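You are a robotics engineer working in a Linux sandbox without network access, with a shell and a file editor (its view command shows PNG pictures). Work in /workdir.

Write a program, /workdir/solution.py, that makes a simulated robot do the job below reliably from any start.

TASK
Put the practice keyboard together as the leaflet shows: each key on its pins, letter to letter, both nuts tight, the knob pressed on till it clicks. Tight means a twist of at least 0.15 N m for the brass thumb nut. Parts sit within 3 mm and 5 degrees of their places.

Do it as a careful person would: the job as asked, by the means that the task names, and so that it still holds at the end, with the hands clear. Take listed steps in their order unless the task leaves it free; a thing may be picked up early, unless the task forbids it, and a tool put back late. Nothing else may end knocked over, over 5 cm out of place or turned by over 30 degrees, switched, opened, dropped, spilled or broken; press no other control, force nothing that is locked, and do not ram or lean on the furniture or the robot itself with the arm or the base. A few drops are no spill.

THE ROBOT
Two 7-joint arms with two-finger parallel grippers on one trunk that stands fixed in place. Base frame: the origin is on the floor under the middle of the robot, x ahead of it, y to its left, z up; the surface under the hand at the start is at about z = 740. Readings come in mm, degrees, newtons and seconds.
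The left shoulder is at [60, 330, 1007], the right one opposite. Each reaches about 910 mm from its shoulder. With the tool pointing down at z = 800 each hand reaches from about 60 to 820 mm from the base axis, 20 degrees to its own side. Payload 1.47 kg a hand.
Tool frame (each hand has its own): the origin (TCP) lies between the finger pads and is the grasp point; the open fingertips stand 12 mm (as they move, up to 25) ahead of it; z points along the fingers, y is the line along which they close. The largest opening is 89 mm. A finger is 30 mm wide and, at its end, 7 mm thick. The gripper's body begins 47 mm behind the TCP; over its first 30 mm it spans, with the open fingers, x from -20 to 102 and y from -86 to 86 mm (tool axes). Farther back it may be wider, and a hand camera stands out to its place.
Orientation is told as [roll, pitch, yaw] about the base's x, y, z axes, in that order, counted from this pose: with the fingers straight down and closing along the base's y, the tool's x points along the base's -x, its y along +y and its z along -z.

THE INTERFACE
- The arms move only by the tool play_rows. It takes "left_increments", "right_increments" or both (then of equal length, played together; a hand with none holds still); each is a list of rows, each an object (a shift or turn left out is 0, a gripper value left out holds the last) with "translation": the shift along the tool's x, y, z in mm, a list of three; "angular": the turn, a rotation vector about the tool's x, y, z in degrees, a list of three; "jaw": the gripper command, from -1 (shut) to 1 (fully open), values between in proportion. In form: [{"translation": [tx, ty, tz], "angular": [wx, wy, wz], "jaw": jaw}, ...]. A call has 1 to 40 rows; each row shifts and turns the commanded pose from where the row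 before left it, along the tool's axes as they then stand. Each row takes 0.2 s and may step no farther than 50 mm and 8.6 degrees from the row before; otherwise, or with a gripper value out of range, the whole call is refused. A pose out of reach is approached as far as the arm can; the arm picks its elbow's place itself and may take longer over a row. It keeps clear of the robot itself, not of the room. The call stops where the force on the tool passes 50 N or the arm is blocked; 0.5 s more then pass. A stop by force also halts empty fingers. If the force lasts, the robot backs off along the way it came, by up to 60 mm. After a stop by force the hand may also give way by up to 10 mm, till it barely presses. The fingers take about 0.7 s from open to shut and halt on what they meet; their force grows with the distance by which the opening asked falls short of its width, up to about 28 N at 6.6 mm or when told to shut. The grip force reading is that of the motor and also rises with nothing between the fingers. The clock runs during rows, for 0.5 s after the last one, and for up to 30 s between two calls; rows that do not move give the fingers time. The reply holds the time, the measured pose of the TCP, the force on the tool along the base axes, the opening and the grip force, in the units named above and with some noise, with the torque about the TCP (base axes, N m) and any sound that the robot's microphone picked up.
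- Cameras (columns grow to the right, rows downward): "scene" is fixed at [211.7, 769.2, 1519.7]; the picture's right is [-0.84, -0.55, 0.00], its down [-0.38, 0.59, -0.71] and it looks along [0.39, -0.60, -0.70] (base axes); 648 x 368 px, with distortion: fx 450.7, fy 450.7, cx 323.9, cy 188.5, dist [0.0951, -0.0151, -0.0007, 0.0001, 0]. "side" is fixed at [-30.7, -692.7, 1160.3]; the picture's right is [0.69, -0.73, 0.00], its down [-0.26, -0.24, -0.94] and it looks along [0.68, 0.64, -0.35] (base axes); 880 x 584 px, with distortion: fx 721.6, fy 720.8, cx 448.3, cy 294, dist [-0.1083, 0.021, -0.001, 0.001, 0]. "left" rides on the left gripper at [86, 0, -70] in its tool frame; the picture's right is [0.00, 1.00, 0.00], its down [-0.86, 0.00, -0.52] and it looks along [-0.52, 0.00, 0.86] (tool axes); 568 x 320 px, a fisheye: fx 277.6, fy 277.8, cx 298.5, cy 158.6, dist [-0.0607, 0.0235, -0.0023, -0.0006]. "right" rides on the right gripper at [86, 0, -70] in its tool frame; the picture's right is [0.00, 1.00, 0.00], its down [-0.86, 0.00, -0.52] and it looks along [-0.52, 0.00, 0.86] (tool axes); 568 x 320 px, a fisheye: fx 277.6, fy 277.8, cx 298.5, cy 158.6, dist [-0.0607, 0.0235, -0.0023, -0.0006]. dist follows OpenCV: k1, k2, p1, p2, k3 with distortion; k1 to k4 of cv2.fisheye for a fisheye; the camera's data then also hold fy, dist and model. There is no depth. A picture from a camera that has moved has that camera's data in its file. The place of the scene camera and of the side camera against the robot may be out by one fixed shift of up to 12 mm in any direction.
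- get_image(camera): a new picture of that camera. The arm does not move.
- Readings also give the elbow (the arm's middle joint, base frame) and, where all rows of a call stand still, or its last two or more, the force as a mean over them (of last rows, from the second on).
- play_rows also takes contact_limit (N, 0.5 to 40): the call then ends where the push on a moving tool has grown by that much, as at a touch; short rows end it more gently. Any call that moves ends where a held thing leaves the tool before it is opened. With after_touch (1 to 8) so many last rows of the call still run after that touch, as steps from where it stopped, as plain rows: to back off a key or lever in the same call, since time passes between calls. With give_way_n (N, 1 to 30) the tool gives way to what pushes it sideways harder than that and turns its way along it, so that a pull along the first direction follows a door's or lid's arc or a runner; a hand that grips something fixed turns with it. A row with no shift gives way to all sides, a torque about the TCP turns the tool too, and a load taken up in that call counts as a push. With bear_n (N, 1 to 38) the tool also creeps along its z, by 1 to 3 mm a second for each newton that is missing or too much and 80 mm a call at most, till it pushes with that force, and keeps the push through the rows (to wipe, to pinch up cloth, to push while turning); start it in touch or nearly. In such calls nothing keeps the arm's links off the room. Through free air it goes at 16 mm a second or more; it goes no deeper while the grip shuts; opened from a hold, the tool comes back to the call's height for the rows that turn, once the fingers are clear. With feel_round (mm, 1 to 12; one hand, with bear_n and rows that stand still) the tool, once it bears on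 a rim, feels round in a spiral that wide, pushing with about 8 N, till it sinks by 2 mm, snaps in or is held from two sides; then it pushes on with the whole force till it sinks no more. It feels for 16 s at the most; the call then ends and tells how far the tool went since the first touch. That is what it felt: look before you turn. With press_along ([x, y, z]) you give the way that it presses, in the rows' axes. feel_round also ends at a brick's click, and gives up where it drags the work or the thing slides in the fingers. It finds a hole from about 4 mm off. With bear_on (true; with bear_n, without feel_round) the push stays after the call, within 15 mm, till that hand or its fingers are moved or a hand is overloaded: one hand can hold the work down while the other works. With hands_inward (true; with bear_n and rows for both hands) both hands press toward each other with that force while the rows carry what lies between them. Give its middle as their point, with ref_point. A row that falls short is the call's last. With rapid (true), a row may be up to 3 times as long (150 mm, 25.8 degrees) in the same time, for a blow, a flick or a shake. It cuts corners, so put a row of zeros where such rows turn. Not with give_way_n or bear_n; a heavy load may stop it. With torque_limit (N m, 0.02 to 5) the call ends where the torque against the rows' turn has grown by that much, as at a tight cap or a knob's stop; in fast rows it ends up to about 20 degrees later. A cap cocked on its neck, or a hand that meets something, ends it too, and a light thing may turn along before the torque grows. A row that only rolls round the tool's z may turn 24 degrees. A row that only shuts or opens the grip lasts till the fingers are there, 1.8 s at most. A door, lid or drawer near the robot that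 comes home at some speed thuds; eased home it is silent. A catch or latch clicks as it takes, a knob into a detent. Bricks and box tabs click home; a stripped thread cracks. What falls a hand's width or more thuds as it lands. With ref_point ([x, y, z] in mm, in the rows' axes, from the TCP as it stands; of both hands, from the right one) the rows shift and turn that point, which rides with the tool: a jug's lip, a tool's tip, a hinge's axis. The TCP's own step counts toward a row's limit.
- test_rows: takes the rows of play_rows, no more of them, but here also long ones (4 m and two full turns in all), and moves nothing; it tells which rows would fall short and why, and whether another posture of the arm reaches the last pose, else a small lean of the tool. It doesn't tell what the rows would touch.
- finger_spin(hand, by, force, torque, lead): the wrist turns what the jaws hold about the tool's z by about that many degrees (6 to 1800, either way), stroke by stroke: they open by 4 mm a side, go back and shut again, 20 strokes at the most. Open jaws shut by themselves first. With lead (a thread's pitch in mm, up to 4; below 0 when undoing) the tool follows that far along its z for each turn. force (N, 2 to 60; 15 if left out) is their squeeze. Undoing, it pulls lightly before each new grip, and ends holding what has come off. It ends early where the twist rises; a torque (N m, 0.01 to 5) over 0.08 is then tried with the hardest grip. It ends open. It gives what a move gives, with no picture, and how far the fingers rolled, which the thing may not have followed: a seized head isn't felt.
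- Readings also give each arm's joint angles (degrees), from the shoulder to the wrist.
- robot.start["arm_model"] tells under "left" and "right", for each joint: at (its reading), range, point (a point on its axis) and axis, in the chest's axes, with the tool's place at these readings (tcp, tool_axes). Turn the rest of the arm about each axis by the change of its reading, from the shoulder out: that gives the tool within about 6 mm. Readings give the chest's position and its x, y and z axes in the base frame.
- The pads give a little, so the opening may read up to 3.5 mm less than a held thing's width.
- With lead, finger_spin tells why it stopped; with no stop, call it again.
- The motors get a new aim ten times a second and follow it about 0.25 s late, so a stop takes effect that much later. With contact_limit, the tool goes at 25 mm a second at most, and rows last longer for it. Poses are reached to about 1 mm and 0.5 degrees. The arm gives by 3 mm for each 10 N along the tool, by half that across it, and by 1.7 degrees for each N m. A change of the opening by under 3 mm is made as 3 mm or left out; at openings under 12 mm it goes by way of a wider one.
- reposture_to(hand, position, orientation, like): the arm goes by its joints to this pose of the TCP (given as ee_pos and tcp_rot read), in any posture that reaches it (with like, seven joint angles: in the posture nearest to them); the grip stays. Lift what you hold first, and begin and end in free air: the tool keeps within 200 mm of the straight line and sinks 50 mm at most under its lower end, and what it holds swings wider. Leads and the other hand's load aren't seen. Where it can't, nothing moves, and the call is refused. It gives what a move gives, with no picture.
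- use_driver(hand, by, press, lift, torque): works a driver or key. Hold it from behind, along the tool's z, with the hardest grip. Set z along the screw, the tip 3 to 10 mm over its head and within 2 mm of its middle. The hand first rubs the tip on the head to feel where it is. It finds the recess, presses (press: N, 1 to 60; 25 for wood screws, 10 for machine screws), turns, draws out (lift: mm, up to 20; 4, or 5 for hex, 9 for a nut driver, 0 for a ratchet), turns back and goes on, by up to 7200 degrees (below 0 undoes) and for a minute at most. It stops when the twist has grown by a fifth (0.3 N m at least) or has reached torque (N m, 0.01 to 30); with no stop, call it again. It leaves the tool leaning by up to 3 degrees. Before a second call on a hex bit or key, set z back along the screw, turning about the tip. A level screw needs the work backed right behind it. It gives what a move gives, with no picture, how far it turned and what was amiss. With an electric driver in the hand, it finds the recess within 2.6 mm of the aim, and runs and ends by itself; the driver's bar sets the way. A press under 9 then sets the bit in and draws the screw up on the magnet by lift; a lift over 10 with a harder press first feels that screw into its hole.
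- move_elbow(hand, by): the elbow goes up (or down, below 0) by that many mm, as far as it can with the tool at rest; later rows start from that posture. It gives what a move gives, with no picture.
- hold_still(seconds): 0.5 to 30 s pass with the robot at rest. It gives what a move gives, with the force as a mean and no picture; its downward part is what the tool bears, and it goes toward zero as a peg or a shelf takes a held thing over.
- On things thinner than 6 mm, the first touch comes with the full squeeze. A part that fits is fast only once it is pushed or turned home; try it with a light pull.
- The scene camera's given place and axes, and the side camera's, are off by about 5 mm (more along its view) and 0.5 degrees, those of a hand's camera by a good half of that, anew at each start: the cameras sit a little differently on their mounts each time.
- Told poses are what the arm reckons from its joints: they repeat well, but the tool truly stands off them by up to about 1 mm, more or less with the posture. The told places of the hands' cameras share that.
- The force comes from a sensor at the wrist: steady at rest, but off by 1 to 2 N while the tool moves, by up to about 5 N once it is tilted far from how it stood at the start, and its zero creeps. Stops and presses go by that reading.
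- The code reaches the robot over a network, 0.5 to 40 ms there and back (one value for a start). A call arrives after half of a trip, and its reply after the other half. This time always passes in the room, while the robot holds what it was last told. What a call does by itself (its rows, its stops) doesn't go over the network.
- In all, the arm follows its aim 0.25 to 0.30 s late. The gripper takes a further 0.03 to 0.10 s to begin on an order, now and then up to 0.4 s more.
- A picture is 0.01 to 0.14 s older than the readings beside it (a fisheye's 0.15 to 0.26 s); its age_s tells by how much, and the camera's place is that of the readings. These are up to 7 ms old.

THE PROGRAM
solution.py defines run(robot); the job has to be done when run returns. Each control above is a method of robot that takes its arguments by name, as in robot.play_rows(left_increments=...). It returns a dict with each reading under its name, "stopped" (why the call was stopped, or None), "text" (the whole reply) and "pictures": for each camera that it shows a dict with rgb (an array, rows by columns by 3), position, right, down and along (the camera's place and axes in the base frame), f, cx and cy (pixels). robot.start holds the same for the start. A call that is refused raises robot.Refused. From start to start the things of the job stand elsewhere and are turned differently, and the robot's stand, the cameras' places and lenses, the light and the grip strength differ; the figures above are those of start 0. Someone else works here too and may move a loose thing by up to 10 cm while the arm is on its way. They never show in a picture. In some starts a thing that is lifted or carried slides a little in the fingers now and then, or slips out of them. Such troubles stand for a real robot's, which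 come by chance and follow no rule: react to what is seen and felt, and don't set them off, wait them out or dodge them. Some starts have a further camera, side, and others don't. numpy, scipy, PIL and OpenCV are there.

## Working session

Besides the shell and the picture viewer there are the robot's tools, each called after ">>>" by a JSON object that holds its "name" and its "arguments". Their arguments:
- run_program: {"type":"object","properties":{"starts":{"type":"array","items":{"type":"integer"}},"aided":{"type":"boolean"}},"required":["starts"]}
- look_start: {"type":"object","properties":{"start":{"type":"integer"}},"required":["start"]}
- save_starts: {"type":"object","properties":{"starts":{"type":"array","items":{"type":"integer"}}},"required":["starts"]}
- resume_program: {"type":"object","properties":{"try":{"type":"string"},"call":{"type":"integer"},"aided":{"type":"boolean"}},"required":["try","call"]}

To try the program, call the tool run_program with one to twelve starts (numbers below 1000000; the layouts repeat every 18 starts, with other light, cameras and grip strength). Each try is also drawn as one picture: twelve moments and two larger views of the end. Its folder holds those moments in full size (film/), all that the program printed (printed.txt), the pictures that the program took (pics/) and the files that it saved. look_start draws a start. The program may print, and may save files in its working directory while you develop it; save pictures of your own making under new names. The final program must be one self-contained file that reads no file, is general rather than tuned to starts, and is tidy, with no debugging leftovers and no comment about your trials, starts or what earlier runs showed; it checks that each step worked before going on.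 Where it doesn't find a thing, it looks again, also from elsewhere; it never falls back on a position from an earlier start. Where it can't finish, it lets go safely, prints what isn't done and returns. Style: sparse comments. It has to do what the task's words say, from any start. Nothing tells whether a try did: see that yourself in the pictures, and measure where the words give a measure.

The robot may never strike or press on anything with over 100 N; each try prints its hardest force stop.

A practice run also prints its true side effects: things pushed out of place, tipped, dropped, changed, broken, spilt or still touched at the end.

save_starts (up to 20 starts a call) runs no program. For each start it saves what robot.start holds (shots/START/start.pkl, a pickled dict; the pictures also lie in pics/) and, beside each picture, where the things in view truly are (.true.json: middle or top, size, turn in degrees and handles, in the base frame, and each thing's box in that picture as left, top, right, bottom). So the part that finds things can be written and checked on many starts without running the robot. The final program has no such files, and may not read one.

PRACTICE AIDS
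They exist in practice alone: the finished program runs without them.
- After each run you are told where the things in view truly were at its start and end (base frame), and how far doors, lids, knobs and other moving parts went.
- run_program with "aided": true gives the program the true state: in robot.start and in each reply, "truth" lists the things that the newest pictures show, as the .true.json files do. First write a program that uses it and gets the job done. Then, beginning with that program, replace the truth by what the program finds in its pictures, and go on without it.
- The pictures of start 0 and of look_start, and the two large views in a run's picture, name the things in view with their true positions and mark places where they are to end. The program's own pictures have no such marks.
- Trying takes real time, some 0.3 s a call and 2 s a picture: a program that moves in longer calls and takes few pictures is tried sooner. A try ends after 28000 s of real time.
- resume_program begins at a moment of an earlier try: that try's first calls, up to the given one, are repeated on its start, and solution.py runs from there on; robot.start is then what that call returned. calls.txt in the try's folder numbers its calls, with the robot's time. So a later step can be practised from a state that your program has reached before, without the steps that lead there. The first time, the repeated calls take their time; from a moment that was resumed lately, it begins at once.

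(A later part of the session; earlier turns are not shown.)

>>> {"name": "run_program", "arguments": {"starts": [156,157,158,159,160,161,162,163,164,165,166,167]}}

```text
start 156: the program ran to its end; ended at 1249 s after 600 calls; force stops 0; side effects: none; picture: runs/034_start156/film.png
truly, at the start (base frame, mm): low c piano key middle [540.0, 626.0, 748.0], turned -53.0 degrees; black piano key middle [409.0, 338.0, 753.0], turned -7.0 degrees; note d piano key middle [705.0, -148.0, 748.0], turned -57.0 degrees; black piano key middle [416.0, 13.0, 753.0], turned 117.0 degrees; note e piano key middle [574.0, 505.0, 748.0], turned -86.0 degrees; note f piano key middle [692.0, -14.0, 748.0], turned -96.0 degrees; black piano key middle [538.0, -152.0, 753.0], turned -151.0 degrees; note g piano key middle [575.0, 449.0, 748.0], turned -90.0 degrees; black piano key middle [642.0, 594.0, 753.0], turned 14.0 degrees; note a piano key middle [577.0, -65.0, 748.0], turned -93.0 degrees; black piano key middle [538.0, -253.0, 753.0], turned 68.0 degrees; note b piano key middle [850.0, 448.0, 748.0], turned -75.0 degrees; high c piano key middle [658.0, 388.0, 748.0], turned 93.0 degrees; top panel middle [767.0, 177.0, 746.0], turned -87.0 degrees; brass thumb nut middle [824.0, -214.0, 748.0], turned -83.0 degrees; brass thumb nut middle [415.0, -69.0, 748.0], turned 58.0 degrees
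truly, at the end (base frame, mm): low c piano key middle [624.0, 249.0, 770.0], turned -90.0 degrees; black piano key middle [649.0, 142.0, 775.0], turned -90.0 degrees; note d piano key middle [624.0, 225.0, 770.0], turned -90.0 degrees; black piano key middle [649.0, 116.0, 775.0], turned -90.0 degrees; note e piano key middle [624.0, 202.0, 770.0], turned -90.0 degrees; note f piano key middle [624.0, 178.0, 770.0], turned -90.0 degrees; black piano key middle [649.0, 211.0, 775.0], turned -90.0 degrees; note g piano key middle [624.0, 155.0, 770.0], turned -90.0 degrees; black piano key middle [649.0, 170.0, 775.0], turned -90.0 degrees; note a piano key middle [624.0, 131.0, 770.0], turned -91.0 degrees; black piano key middle [649.0, 240.0, 775.0], turned -90.0 degrees; note b piano key middle [624.0, 108.0, 770.0], turned -90.0 degrees; high c piano key middle [624.0, 84.0, 770.0], turned -90.0 degrees; top panel middle [688.0, 191.0, 785.0], turned -90.0 degrees; brass thumb nut middle [688.0, 326.0, 799.0], turned -34.0 degrees; brass thumb nut middle [688.0, 54.0, 799.0], turned 173.0 degrees
Setback with the B: the left arm was stopped: stopped in row 6 (left hand): the held thing left the tool; the commanded pose is now the measured one
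The keyboard is together.

start 157: the program ran to its end; ended at 1245 s after 638 calls; force stops 0; side effects: none; picture: runs/034_start157/film.png
truly, at the start (base frame, mm): low c piano key middle [700.0, 305.0, 748.0], turned -98.0 degrees; black piano key middle [553.0, 475.0, 753.0], turned -87.0 degrees; note d piano key middle [827.0, -276.0, 748.0], turned 104.0 degrees; black piano key middle [672.0, -135.0, 753.0], turned 85.0 degrees; note e piano key middle [397.0, 414.0, 748.0], turned 64.0 degrees; note f piano key middle [523.0, -167.0, 748.0], turned -104.0 degrees; black piano key middle [516.0, -342.0, 753.0], turned -48.0 degrees; note g piano key middle [464.0, 293.0, 748.0], turned -60.0 degrees; black piano key middle [680.0, 517.0, 753.0], turned 135.0 degrees; note a piano key middle [474.0, -250.0, 748.0], turned -88.0 degrees; black piano key middle [633.0, -224.0, 753.0], turned -89.0 degrees; note b piano key middle [659.0, 371.0, 748.0], turned -82.0 degrees; high c piano key middle [686.0, 232.0, 748.0], turned -90.0 degrees; top panel middle [722.0, 53.0, 746.0], turned -91.0 degrees; brass thumb nut middle [654.0, -281.0, 748.0], turned -52.0 degrees; brass thumb nut middle [754.0, -129.0, 748.0], turned -174.0 degrees
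truly, at the end (base frame, mm): low c piano key middle [577.0, 99.0, 770.0], turned -90.0 degrees; black piano key middle [601.0, 62.0, 775.0], turned -90.0 degrees; note d piano key middle [577.0, 76.0, 770.0], turned -90.0 degrees; black piano key middle [600.0, -7.0, 775.0], turned -90.0 degrees; note e piano key middle [576.0, 52.0, 770.0], turned -90.0 degrees; note f piano key middle [576.0, 28.0, 770.0], turned -90.0 degrees; black piano key middle [601.0, -33.0, 775.0], turned -90.0 degrees; note g piano key middle [576.0, 5.0, 770.0], turned -90.0 degrees; black piano key middle [601.0, 90.0, 775.0], turned -90.0 degrees; note a piano key middle [576.0, -18.0, 770.0], turned -90.0 degrees; black piano key middle [601.0, 21.0, 775.0], turned -90.0 degrees; note b piano key middle [576.0, -41.0, 770.0], turned -90.0 degrees; high c piano key middle [576.0, -65.0, 770.0], turned -90.0 degrees; top panel middle [640.0, 40.0, 785.0], turned -90.0 degrees; brass thumb nut middle [640.0, -95.0, 799.0], turned -44.0 degrees; brass thumb nut middle [640.0, 177.0, 799.0], turned -59.0 degrees
Setback with the G: the left arm was stopped: stopped in row 6 (left hand): the held thing left the tool; the commanded pose is now the measured one
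Setback with the A: the right arm was stopped: stopped in row 5 (right hand): the held thing left the tool; the commanded pose is now the measured one
The keyboard is together.

start 158: the program ran to its end; ended at 1127 s after 564 calls; force stops 0; side effects: none; picture: runs/034_start158/film.png
truly, at the start (base frame, mm): low c piano key middle [607.0, 386.0, 748.0], turned -21.0 degrees; black piano key middle [451.0, 434.0, 753.0], turned 150.0 degrees; note d piano key middle [474.0, -203.0, 748.0], turned -72.0 degrees; black piano key middle [378.0, 15.0, 753.0], turned 165.0 degrees; note e piano key middle [377.0, 164.0, 748.0], turned 8.0 degrees; note f piano key middle [795.0, -114.0, 748.0], turned -58.0 degrees; black piano key middle [602.0, -64.0, 753.0], turned -75.0 degrees; note g piano key middle [709.0, 376.0, 748.0], turned -11.0 degrees; black piano key middle [436.0, 541.0, 753.0], turned 123.0 degrees; note a piano key middle [473.0, -134.0, 748.0], turned 88.0 degrees; black piano key middle [516.0, -308.0, 753.0], turned -97.0 degrees; note b piano key middle [847.0, 471.0, 748.0], turned -102.0 degrees; high c piano key middle [641.0, 512.0, 748.0], turned -92.0 degrees; top panel middle [733.0, 105.0, 746.0], turned 95.0 degrees; brass thumb nut middle [711.0, -230.0, 748.0], turned -125.0 degrees; brass thumb nut middle [658.0, -224.0, 748.0], turned -2.0 degrees
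truly, at the end (base frame, mm): low c piano key middle [573.0, 197.0, 770.0], turned -89.0 degrees; black piano key middle [598.0, 159.0, 775.0], turned -90.0 degrees; note d piano key middle [574.0, 174.0, 770.0], turned -90.0 degrees; black piano key middle [599.0, 65.0, 775.0], turned -90.0 degrees; note e piano key middle [573.0, 150.0, 770.0], turned -90.0 degrees; note f piano key middle [574.0, 126.0, 770.0], turned -90.0 degrees; black piano key middle [599.0, 91.0, 775.0], turned -89.0 degrees; note g piano key middle [574.0, 103.0, 770.0], turned -89.0 degrees; black piano key middle [598.0, 118.0, 775.0], turned -90.0 degrees; note a piano key middle [574.0, 80.0, 770.0], turned -89.0 degrees; black piano key middle [598.0, 188.0, 775.0], turned -89.0 degrees; note b piano key middle [574.0, 56.0, 770.0], turned -90.0 degrees; high c piano key middle [574.0, 32.0, 770.0], turned -89.0 degrees; top panel middle [638.0, 140.0, 785.0], turned 90.0 degrees; brass thumb nut middle [637.0, 275.0, 799.0], turned -69.0 degrees; brass thumb nut middle [639.0, 3.0, 799.0], turned 3.0 degrees
The keyboard is together.

start 159: the program ran to its end; ended at 1164 s after 596 calls; force stops 0; side effects: none; picture: runs/034_start159/film.png
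truly, at the start (base frame, mm): low c piano key middle [708.0, 357.0, 748.0], turned -95.0 degrees; black piano key middle [417.0, 70.0, 753.0], turned 115.0 degrees; note d piano key middle [553.0, -106.0, 748.0], turned 89.0 degrees; black piano key middle [644.0, -239.0, 753.0], turned 96.0 degrees; note e piano key middle [471.0, 427.0, 748.0], turned -72.0 degrees; note f piano key middle [753.0, -315.0, 748.0], turned -5.0 degrees; black piano key middle [654.0, -385.0, 753.0], turned 106.0 degrees; note g piano key middle [420.0, 288.0, 748.0], turned -82.0 degrees; black piano key middle [537.0, 572.0, 753.0], turned -113.0 degrees; note a piano key middle [498.0, -214.0, 748.0], turned 67.0 degrees; black piano key middle [717.0, -153.0, 753.0], turned -76.0 degrees; note b piano key middle [678.0, 446.0, 748.0], turned -85.0 degrees; high c piano key middle [674.0, 297.0, 748.0], turned 88.0 degrees; top panel middle [731.0, 96.0, 746.0], turned -81.0 degrees; brass thumb nut middle [606.0, -187.0, 748.0], turned 5.0 degrees; brass thumb nut middle [364.0, -229.0, 748.0], turned -109.0 degrees
truly, at the end (base frame, mm): low c piano key middle [575.0, 147.0, 770.0], turned -90.0 degrees; black piano key middle [598.0, 109.0, 775.0], turned -90.0 degrees; note d piano key middle [574.0, 124.0, 770.0], turned -91.0 degrees; black piano key middle [599.0, 15.0, 775.0], turned -90.0 degrees; note e piano key middle [574.0, 101.0, 770.0], turned -90.0 degrees; note f piano key middle [574.0, 77.0, 770.0], turned -90.0 degrees; black piano key middle [598.0, 42.0, 775.0], turned -90.0 degrees; note g piano key middle [574.0, 54.0, 770.0], turned -91.0 degrees; black piano key middle [599.0, 138.0, 775.0], turned -90.0 degrees; note a piano key middle [573.0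, 30.0, 770.0], turned -90.0 degrees; black piano key middle [598.0, 69.0, 775.0], turned -91.0 degrees; note b piano key middle [573.0, 6.0, 770.0], turned -90.0 degrees; high c piano key middle [573.0, -17.0, 770.0], turned -90.0 degrees; top panel middle [638.0, 89.0, 785.0], turned -90.0 degrees; brass thumb nut middle [637.0, -47.0, 799.0], turned 6.0 degrees; brass thumb nut middle [639.0, 225.0, 799.0], turned 30.0 degrees
Setback with the low C: the low C is not where it was
The keyboard is together.

start 160: the program ran to its end; ended at 1034 s after 500 calls; force stops 0; side effects: none; picture: runs/034_start160/film.png
truly, at the start (base frame, mm): low c piano key middle [702.0, 357.0, 748.0], turned -80.0 degrees; black piano key middle [374.0, 195.0, 753.0], turned -159.0 degrees; note d piano key middle [699.0, -160.0, 748.0], turned 173.0 degrees; black piano key middle [427.0, 53.0, 753.0], turned 0.0 degrees; note e piano key middle [647.0, 478.0, 748.0], turned -6.0 degrees; note f piano key middle [554.0, -361.0, 748.0], turned 109.0 degrees; black piano key middle [701.0, -302.0, 753.0], turned 114.0 degrees; note g piano key middle [467.0, 371.0, 748.0], turned -93.0 degrees; black piano key middle [589.0, 583.0, 753.0], turned 95.0 degrees; note a piano key middle [356.0, 36.0, 748.0], turned -3.0 degrees; black piano key middle [446.0, -163.0, 753.0], turned 118.0 degrees; note b piano key middle [775.0, 511.0, 748.0], turned -163.0 degrees; high c piano key middle [695.0, 284.0, 748.0], turned -85.0 degrees; top panel middle [744.0, 83.0, 746.0], turned -85.0 degrees; brass thumb nut middle [627.0, -182.0, 748.0], turned -155.0 degrees; brass thumb nut middle [418.0, -260.0, 748.0], turned 151.0 degrees
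truly, at the end (base frame, mm): low c piano key middle [574.0, 148.0, 770.0], turned -90.0 degrees; black piano key middle [599.0, 110.0, 775.0], turned -91.0 degrees; note d piano key middle [575.0, 125.0, 770.0], turned -90.0 degrees; black piano key middle [599.0, 69.0, 775.0], turned -91.0 degrees; note e piano key middle [574.0, 101.0, 770.0], turned -90.0 degrees; note f piano key middle [574.0, 77.0, 770.0], turned -91.0 degrees; black piano key middle [599.0, 42.0, 775.0], turned -90.0 degrees; note g piano key middle [574.0, 54.0, 770.0], turned -90.0 degrees; black piano key middle [599.0, 139.0, 775.0], turned -90.0 degrees; note a piano key middle [575.0, 30.0, 770.0], turned -90.0 degrees; black piano key middle [599.0, 16.0, 775.0], turned -90.0 degrees; note b piano key middle [574.0, 7.0, 770.0], turned -90.0 degrees; high c piano key middle [574.0, -17.0, 770.0], turned -90.0 degrees; top panel middle [638.0, 90.0, 785.0], turned -90.0 degrees; brass thumb nut middle [638.0, -47.0, 799.0], turned -148.0 degrees; brass thumb nut middle [639.0, 225.0, 799.0], turned -157.0 degrees
The keyboard is together.

start 161: the program ran to its end; ended at 1281 s after 638 calls; force stops 0; side effects: none; picture: runs/034_start161/film.png
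truly, at the start (base frame, mm): low c piano key middle [782.0, 306.0, 748.0], turned 78.0 degrees; black piano key middle [408.0, 25.0, 753.0], turned 26.0 degrees; note d piano key middle [385.0, -305.0, 748.0], turned 109.0 degrees; black piano key middle [608.0, -143.0, 753.0], turned 106.0 degrees; note e piano key middle [605.0, 449.0, 748.0], turned -90.0 degrees; note f piano key middle [815.0, -270.0, 748.0], turned -72.0 degrees; black piano key middle [577.0, -290.0, 753.0], turned -70.0 degrees; note g piano key middle [505.0, 351.0, 748.0], turned 97.0 degrees; black piano key middle [392.0, 192.0, 753.0], turned -12.0 degrees; note a piano key middle [397.0, -129.0, 748.0], turned -51.0 degrees; black piano key middle [733.0, -141.0, 753.0], turned 90.0 degrees; note b piano key middle [753.0, 468.0, 748.0], turned -162.0 degrees; high c piano key middle [616.0, 284.0, 748.0], turned -85.0 degrees; top panel middle [744.0, 58.0, 746.0], turned -87.0 degrees; brass thumb nut middle [597.0, -196.0, 748.0], turned -30.0 degrees; brass thumb nut middle [613.0, -395.0, 748.0], turned -108.0 degrees
truly, at the end (base frame, mm): low c piano key middle [573.0, 98.0, 770.0], turned -91.0 degrees; black piano key middle [598.0, 18.0, 775.0], turned -91.0 degrees; note d piano key middle [574.0, 74.0, 770.0], turned -90.0 degrees; black piano key middle [597.0, -9.0, 775.0], turned -91.0 degrees; note e piano key middle [573.0, 50.0, 770.0], turned -91.0 degrees; note f piano key middle [573.0, 27.0, 770.0], turned -90.0 degrees; black piano key middle [596.0, -35.0, 775.0], turned -90.0 degrees; note g piano key middle [573.0, 4.0, 770.0], turned -91.0 degrees; black piano key middle [598.0, 88.0, 775.0], turned -91.0 degrees; note a piano key middle [573.0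, -20.0, 770.0], turned -90.0 degrees; black piano key middle [598.0, 60.0, 775.0], turned -91.0 degrees; note b piano key middle [572.0, -44.0, 770.0], turned -91.0 degrees; high c piano key middle [572.0, -67.0, 770.0], turned -91.0 degrees; top panel middle [637.0, 39.0, 785.0], turned -91.0 degrees; brass thumb nut middle [635.0, -97.0, 799.0], turned -74.0 degrees; brass thumb nut middle [639.0, 175.0, 799.0], turned 60.0 degrees
Setback with the low C: the low C slipped
Setback with the F: the fingers missed the F
Setback with the top panel: the left arm was stopped: stopped in row 5 (left hand): the held thing left the tool; the commanded pose is now the measured one
The keyboard is together.

start 162: the program ran to its end; ended at 1332 s after 679 calls; force stops 0; side effects: none; picture: runs/034_start162/film.png
truly, at the start (base frame, mm): low c piano key middle [885.0, 386.0, 748.0], turned -158.0 degrees; black piano key middle [683.0, 232.0, 753.0], turned 113.0 degrees; note d piano key middle [497.0, -327.0, 748.0], turned -81.0 degrees; black piano key middle [476.0, 138.0, 753.0], turned -36.0 degrees; note e piano key middle [576.0, 349.0, 748.0], turned -94.0 degrees; note f piano key middle [768.0, -241.0, 748.0], turned 82.0 degrees; black piano key middle [684.0, -383.0, 753.0], turned -149.0 degrees; note g piano key middle [453.0, 291.0, 748.0], turned 90.0 degrees; black piano key middle [662.0, 419.0, 753.0], turned 77.0 degrees; note a piano key middle [572.0, -186.0, 748.0], turned -97.0 degrees; black piano key middle [751.0, -158.0, 753.0], turned -119.0 degrees; note b piano key middle [644.0, 514.0, 748.0], turned 71.0 degrees; high c piano key middle [710.0, 297.0, 748.0], turned -93.0 degrees; top panel middle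 [800.0, 43.0, 746.0], turned -84.0 degrees; brass thumb nut middle [884.0, -251.0, 748.0], turned 121.0 degrees; brass thumb nut middle [772.0, -297.0, 748.0], turned 18.0 degrees
truly, at the end (base frame, mm): low c piano key middle [624.0, 98.0, 770.0], turned -90.0 degrees; black piano key middle [649.0, 61.0, 775.0], turned -90.0 degrees; note d piano key middle [625.0, 74.0, 770.0], turned -90.0 degrees; black piano key middle [649.0, 89.0, 775.0], turned -90.0 degrees; note e piano key middle [624.0, 51.0, 770.0], turned -90.0 degrees; note f piano key middle [624.0, 28.0, 770.0], turned -90.0 degrees; black piano key middle [650.0, -7.0, 775.0], turned -90.0 degrees; note g piano key middle [624.0, 4.0, 770.0], turned -90.0 degrees; black piano key middle [649.0, 19.0, 775.0], turned -90.0 degrees; note a piano key middle [624.0, -20.0, 770.0], turned -90.0 degrees; black piano key middle [649.0, -34.0, 775.0], turned -90.0 degrees; note b piano key middle [624.0, -43.0, 770.0], turned -90.0 degrees; high c piano key middle [624.0, -66.0, 770.0], turned -90.0 degrees; top panel middle [688.0, 40.0, 785.0], turned -90.0 degrees; brass thumb nut middle [689.0, 176.0, 799.0], turned -96.0 degrees; brass thumb nut middle [689.0, -96.0, 799.0], turned 20.0 degrees
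Setback with the low C: the fingers missed the low C
Setback with the low C: the left arm was stopped: stopped in row 12 (left hand): the held thing left the tool; the commanded pose is now the measured one
The keyboard is together.

start 163: the program ran to its end; ended at 1256 s after 620 calls; force stops 0; side effects: none; picture: runs/034_start163/film.png
truly, at the start (base frame, mm): low c piano key middle [752.0, 362.0, 748.0], turned -102.0 degrees; black piano key middle [529.0, 283.0, 753.0], turned -95.0 degrees; note d piano key middle [761.0, -261.0, 748.0], turned 131.0 degrees; black piano key middle [416.0, -296.0, 753.0], turned 134.0 degrees; note e piano key middle [514.0, 538.0, 748.0], turned -90.0 degrees; note f piano key middle [594.0, -246.0, 748.0], turned -70.0 degrees; black piano key middle [646.0, -353.0, 753.0], turned -163.0 degrees; note g piano key middle [466.0, 379.0, 748.0], turned 111.0 degrees; black piano key middle [643.0, 602.0, 753.0], turned 160.0 degrees; note a piano key middle [421.0, -18.0, 748.0], turned -156.0 degrees; black piano key middle [792.0, 14.0, 753.0], turned 179.0 degrees; note b piano key middle [768.0, 446.0, 748.0], turned -113.0 degrees; high c piano key middle [721.0, 305.0, 748.0], turned -87.0 degrees; top panel middle [723.0, 65.0, 746.0], turned -88.0 degrees; brass thumb nut middle [507.0, -125.0, 748.0], turned 42.0 degrees; brass thumb nut middle [423.0, -203.0, 748.0], turned 82.0 degrees
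truly, at the end (base frame, mm): low c piano key middle [577.0, 149.0, 770.0], turned -90.0 degrees; black piano key middle [601.0, 140.0, 775.0], turned -90.0 degrees; note d piano key middle [577.0, 126.0, 770.0], turned -90.0 degrees; black piano key middle [601.0, 44.0, 775.0], turned -90.0 degrees; note e piano key middle [577.0, 103.0, 770.0], turned -90.0 degrees; note f piano key middle [577.0, 79.0, 770.0], turned -90.0 degrees; black piano key middle [601.0, 17.0, 775.0], turned -91.0 degrees; note g piano key middle [576.0, 56.0, 770.0], turned -90.0 degrees; black piano key middle [601.0, 70.0, 775.0], turned -90.0 degrees; note a piano key middle [576.0, 32.0, 770.0], turned -90.0 degrees; black piano key middle [601.0, 112.0, 775.0], turned -90.0 degrees; note b piano key middle [576.0, 9.0, 770.0], turned -90.0 degrees; high c piano key middle [576.0, -15.0, 770.0], turned -90.0 degrees; top panel middle [640.0, 92.0, 785.0], turned -90.0 degrees; brass thumb nut middle [640.0, -45.0, 799.0], turned 149.0 degrees; brass thumb nut middle [641.0, 227.0, 799.0], turned -158.0 degrees
Setback with the black key: the right arm was stopped: stopped in row 4 (right hand): the held thing left the tool; the commanded pose is now the measured one
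Setback with the low C: the fingers missed the low C
The keyboard is together.

start 164: the program ran to its end; ended at 1270 s after 618 calls; force stops 0; side effects: none; picture: runs/034_start164/film.png
truly, at the start (base frame, mm): low c piano key middle [855.0, 506.0, 748.0], turned -109.0 degrees; black piano key middle [549.0, 573.0, 753.0], turned -87.0 degrees; note d piano key middle [606.0, -228.0, 748.0], turned 95.0 degrees; black piano key middle [733.0, -268.0, 753.0], turned -37.0 degrees; note e piano key middle [536.0, 494.0, 748.0], turned -76.0 degrees; note f piano key middle [848.0, -180.0, 748.0], turned -103.0 degrees; black piano key middle [431.0, -257.0, 753.0], turned 166.0 degrees; note g piano key middle [400.0, 385.0, 748.0], turned -79.0 degrees; black piano key middle [576.0, 378.0, 753.0], turned -57.0 degrees; note a piano key middle [352.0, 64.0, 748.0], turned 172.0 degrees; black piano key middle [576.0, -103.0, 753.0], turned 87.0 degrees; note b piano key middle [723.0, 415.0, 748.0], turned -93.0 degrees; high c piano key middle [380.0, 227.0, 748.0], turned 32.0 degrees; top panel middle [719.0, 194.0, 746.0], turned -87.0 degrees; brass thumb nut middle [765.0, -120.0, 748.0], turned 81.0 degrees; brass thumb nut middle [665.0, -138.0, 748.0], turned -54.0 degrees
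truly, at the end (base frame, mm): low c piano key middle [574.0, 198.0, 770.0], turned -90.0 degrees; black piano key middle [599.0, 119.0, 775.0], turned -90.0 degrees; note d piano key middle [574.0, 175.0, 770.0], turned -90.0 degrees; black piano key middle [598.0, 188.0, 775.0], turned -89.0 degrees; note e piano key middle [574.0, 151.0, 770.0], turned -90.0 degrees; note f piano key middle [574.0, 128.0, 770.0], turned -90.0 degrees; black piano key middle [599.0, 92.0, 775.0], turned -89.0 degrees; note g piano key middle [574.0, 104.0, 770.0], turned -90.0 degrees; black piano key middle [599.0, 160.0, 775.0], turned -90.0 degrees; note a piano key middle [574.0, 81.0, 770.0], turned -90.0 degrees; black piano key middle [600.0, 66.0, 775.0], turned -90.0 degrees; note b piano key middle [575.0, 57.0, 770.0], turned -90.0 degrees; high c piano key middle [575.0, 34.0, 770.0], turned -89.0 degrees; top panel middle [638.0, 141.0, 785.0], turned -90.0 degrees; brass thumb nut middle [638.0, 276.0, 799.0], turned 119.0 degrees; brass thumb nut middle [639.0, 4.0, 799.0], turned 67.0 degrees
Setback with the F: the fingers missed the F
Setback with the nut: the fingers missed the nut
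The keyboard is together.

start 165: the program ran to its end; ended at 1091 s after 555 calls; force stops 0; side effects: none; picture: runs/034_start165/film.png
truly, at the start (base frame, mm): low c piano key middle [685.0, 342.0, 748.0], turned -83.0 degrees; black piano key middle [539.0, 337.0, 753.0], turned -75.0 degrees; note d piano key middle [477.0, -148.0, 748.0], turned 69.0 degrees; black piano key middle [741.0, -321.0, 753.0], turned -138.0 degrees; note e piano key middle [511.0, 387.0, 748.0], turned -89.0 degrees; note f piano key middle [762.0, -154.0, 748.0], turned -71.0 degrees; black piano key middle [345.0, -188.0, 753.0], turned 31.0 degrees; note g piano key middle [370.0, 250.0, 748.0], turned 67.0 degrees; black piano key middle [572.0, 433.0, 753.0], turned -77.0 degrees; note a piano key middle [778.0, -235.0, 748.0], turned -94.0 degrees; black piano key middle [481.0, -318.0, 753.0], turned -102.0 degrees; note b piano key middle [832.0, 456.0, 748.0], turned 129.0 degrees; high c piano key middle [705.0, 295.0, 748.0], turned -90.0 degrees; top panel middle [740.0, 112.0, 746.0], turned -82.0 degrees; brass thumb nut middle [619.0, -206.0, 748.0], turned 20.0 degrees; brass thumb nut middle [706.0, -83.0, 748.0], turned 163.0 degrees
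truly, at the end (base frame, mm): low c piano key middle [575.0, 148.0, 770.0], turned -90.0 degrees; black piano key middle [599.0, 139.0, 775.0], turned -91.0 degrees; note d piano key middle [575.0, 124.0, 770.0], turned -90.0 degrees; black piano key middle [599.0, 15.0, 775.0], turned -90.0 degrees; note e piano key middle [574.0, 101.0, 770.0], turned -90.0 degrees; note f piano key middle [574.0, 78.0, 770.0], turned -91.0 degrees; black piano key middle [599.0, 69.0, 775.0], turned -90.0 degrees; note g piano key middle [574.0, 54.0, 770.0], turned -90.0 degrees; black piano key middle [599.0, 110.0, 775.0], turned -91.0 degrees; note a piano key middle [574.0, 31.0, 770.0], turned -90.0 degrees; black piano key middle [599.0, 42.0, 775.0], turned -91.0 degrees; note b piano key middle [574.0, 7.0, 770.0], turned -90.0 degrees; high c piano key middle [574.0, -16.0, 770.0], turned -91.0 degrees; top panel middle [638.0, 89.0, 785.0], turned -90.0 degrees; brass thumb nut middle [639.0, 225.0, 799.0], turned -168.0 degrees; brass thumb nut middle [637.0, -47.0, 799.0], turned 138.0 degrees
The keyboard is together.

start 166: the program ran to its end; ended at 1291 s after 655 calls; force stops 1, the hardest at 50 N; side effects: none; picture: runs/034_start166/film.png
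truly, at the start (base frame, mm): low c piano key middle [633.0, 381.0, 748.0], turned 110.0 degrees; black piano key middle [391.0, 141.0, 753.0], turned 103.0 degrees; note d piano key middle [747.0, -303.0, 748.0], turned -18.0 degrees; black piano key middle [382.0, -51.0, 753.0], turned 85.0 degrees; note e piano key middle [573.0, 492.0, 748.0], turned 77.0 degrees; note f piano key middle [585.0, -260.0, 748.0], turned -1.0 degrees; black piano key middle [450.0, -339.0, 753.0], turned -127.0 degrees; note g piano key middle [281.0, 275.0, 748.0], turned 100.0 degrees; black piano key middle [415.0, 426.0, 753.0], turned -5.0 degrees; note a piano key middle [442.0, -172.0, 748.0], turned 79.0 degrees; black piano key middle [637.0, -129.0, 753.0], turned -85.0 degrees; note b piano key middle [849.0, 352.0, 748.0], turned -35.0 degrees; high c piano key middle [642.0, 292.0, 748.0], turned -94.0 degrees; top panel middle [728.0, 87.0, 746.0], turned -83.0 degrees; brass thumb nut middle [613.0, -392.0, 748.0], turned 26.0 degrees; brass thumb nut middle [660.0, -192.0, 748.0], turned 158.0 degrees
truly, at the end (base frame, mm): low c piano key middle [575.0, 149.0, 770.0], turned -91.0 degrees; black piano key middle [599.0, 111.0, 775.0], turned -90.0 degrees; note d piano key middle [575.0, 125.0, 770.0], turned -90.0 degrees; black piano key middle [599.0, 69.0, 775.0], turned -90.0 degrees; note e piano key middle [575.0, 101.0, 770.0], turned -90.0 degrees; note f piano key middle [574.0, 78.0, 770.0], turned -91.0 degrees; black piano key middle [599.0, 43.0, 775.0], turned -91.0 degrees; note g piano key middle [574.0, 55.0, 770.0], turned -90.0 degrees; black piano key middle [600.0, 139.0, 775.0], turned -91.0 degrees; note a piano key middle [574.0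, 32.0, 770.0], turned -91.0 degrees; black piano key middle [599.0, 16.0, 775.0], turned -90.0 degrees; note b piano key middle [574.0, 8.0, 770.0], turned -90.0 degrees; high c piano key middle [574.0, -16.0, 770.0], turned -91.0 degrees; top panel middle [639.0, 90.0, 785.0], turned -91.0 degrees; brass thumb nut middle [640.0, 226.0, 799.0], turned -163.0 degrees; brass thumb nut middle [637.0, -46.0, 799.0], turned 163.0 degrees
Setback with the D: the right arm was stopped: stopped in row 11 (right hand): the held thing left the tool; the commanded pose is now the measured one
Setback with the top panel: the left arm was stopped: stopped in row 8 (left hand): the held thing left the tool; the commanded pose is now the measured one
Setback with the nut: the nut did not come tight
The keyboard is together.

start 167: the program ran to its end; ended at 1041 s after 514 calls; force stops 0; side effects: none; picture: runs/034_start167/film.png
truly, at the start (base frame, mm): low c piano key middle [607.0, 324.0, 748.0], turned 102.0 degrees; black piano key middle [440.0, 127.0, 753.0], turned 5.0 degrees; note d piano key middle [722.0, -278.0, 748.0], turned 171.0 degrees; black piano key middle [359.0, -69.0, 753.0], turned -77.0 degrees; note e piano key middle [716.0, 536.0, 748.0], turned 97.0 degrees; note f piano key middle [704.0, -161.0, 748.0], turned -94.0 degrees; black piano key middle [530.0, -297.0, 753.0], turned 102.0 degrees; note g piano key middle [328.0, 333.0, 748.0], turned -146.0 degrees; black piano key middle [444.0, 532.0, 753.0], turned -126.0 degrees; note a piano key middle [538.0, -217.0, 748.0], turned 59.0 degrees; black piano key middle [412.0, 36.0, 753.0], turned 106.0 degrees; note b piano key middle [540.0, 529.0, 748.0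], turned 2.0 degrees; high c piano key middle [724.0, 391.0, 748.0], turned 96.0 degrees; top panel middle [710.0, 86.0, 746.0], turned -90.0 degrees; brass thumb nut middle [376.0, -256.0, 748.0], turned -59.0 degrees; brass thumb nut middle [533.0, -361.0, 748.0], turned -120.0 degrees
truly, at the end (base frame, mm): low c piano key middle [575.0, 148.0, 770.0], turned -90.0 degrees; black piano key middle [600.0, 110.0, 775.0], turned -90.0 degrees; note d piano key middle [575.0, 125.0, 770.0], turned -90.0 degrees; black piano key middle [600.0, 16.0, 775.0], turned -90.0 degrees; note e piano key middle [575.0, 101.0, 770.0], turned -90.0 degrees; note f piano key middle [574.0, 77.0, 770.0], turned -90.0 degrees; black piano key middle [600.0, 43.0, 775.0], turned -90.0 degrees; note g piano key middle [575.0, 54.0, 770.0], turned -90.0 degrees; black piano key middle [600.0, 139.0, 775.0], turned -90.0 degrees; note a piano key middle [575.0, 31.0, 770.0], turned -90.0 degrees; black piano key middle [599.0, 69.0, 775.0], turned -91.0 degrees; note b piano key middle [574.0, 7.0, 770.0], turned -90.0 degrees; high c piano key middle [574.0, -17.0, 770.0], turned -90.0 degrees; top panel middle [639.0, 89.0, 785.0], turned -90.0 degrees; brass thumb nut middle [639.0, -46.0, 799.0], turned -57.0 degrees; brass thumb nut middle [639.0, 226.0, 799.0], turned -64.0 degrees
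The keyboard is together.
```

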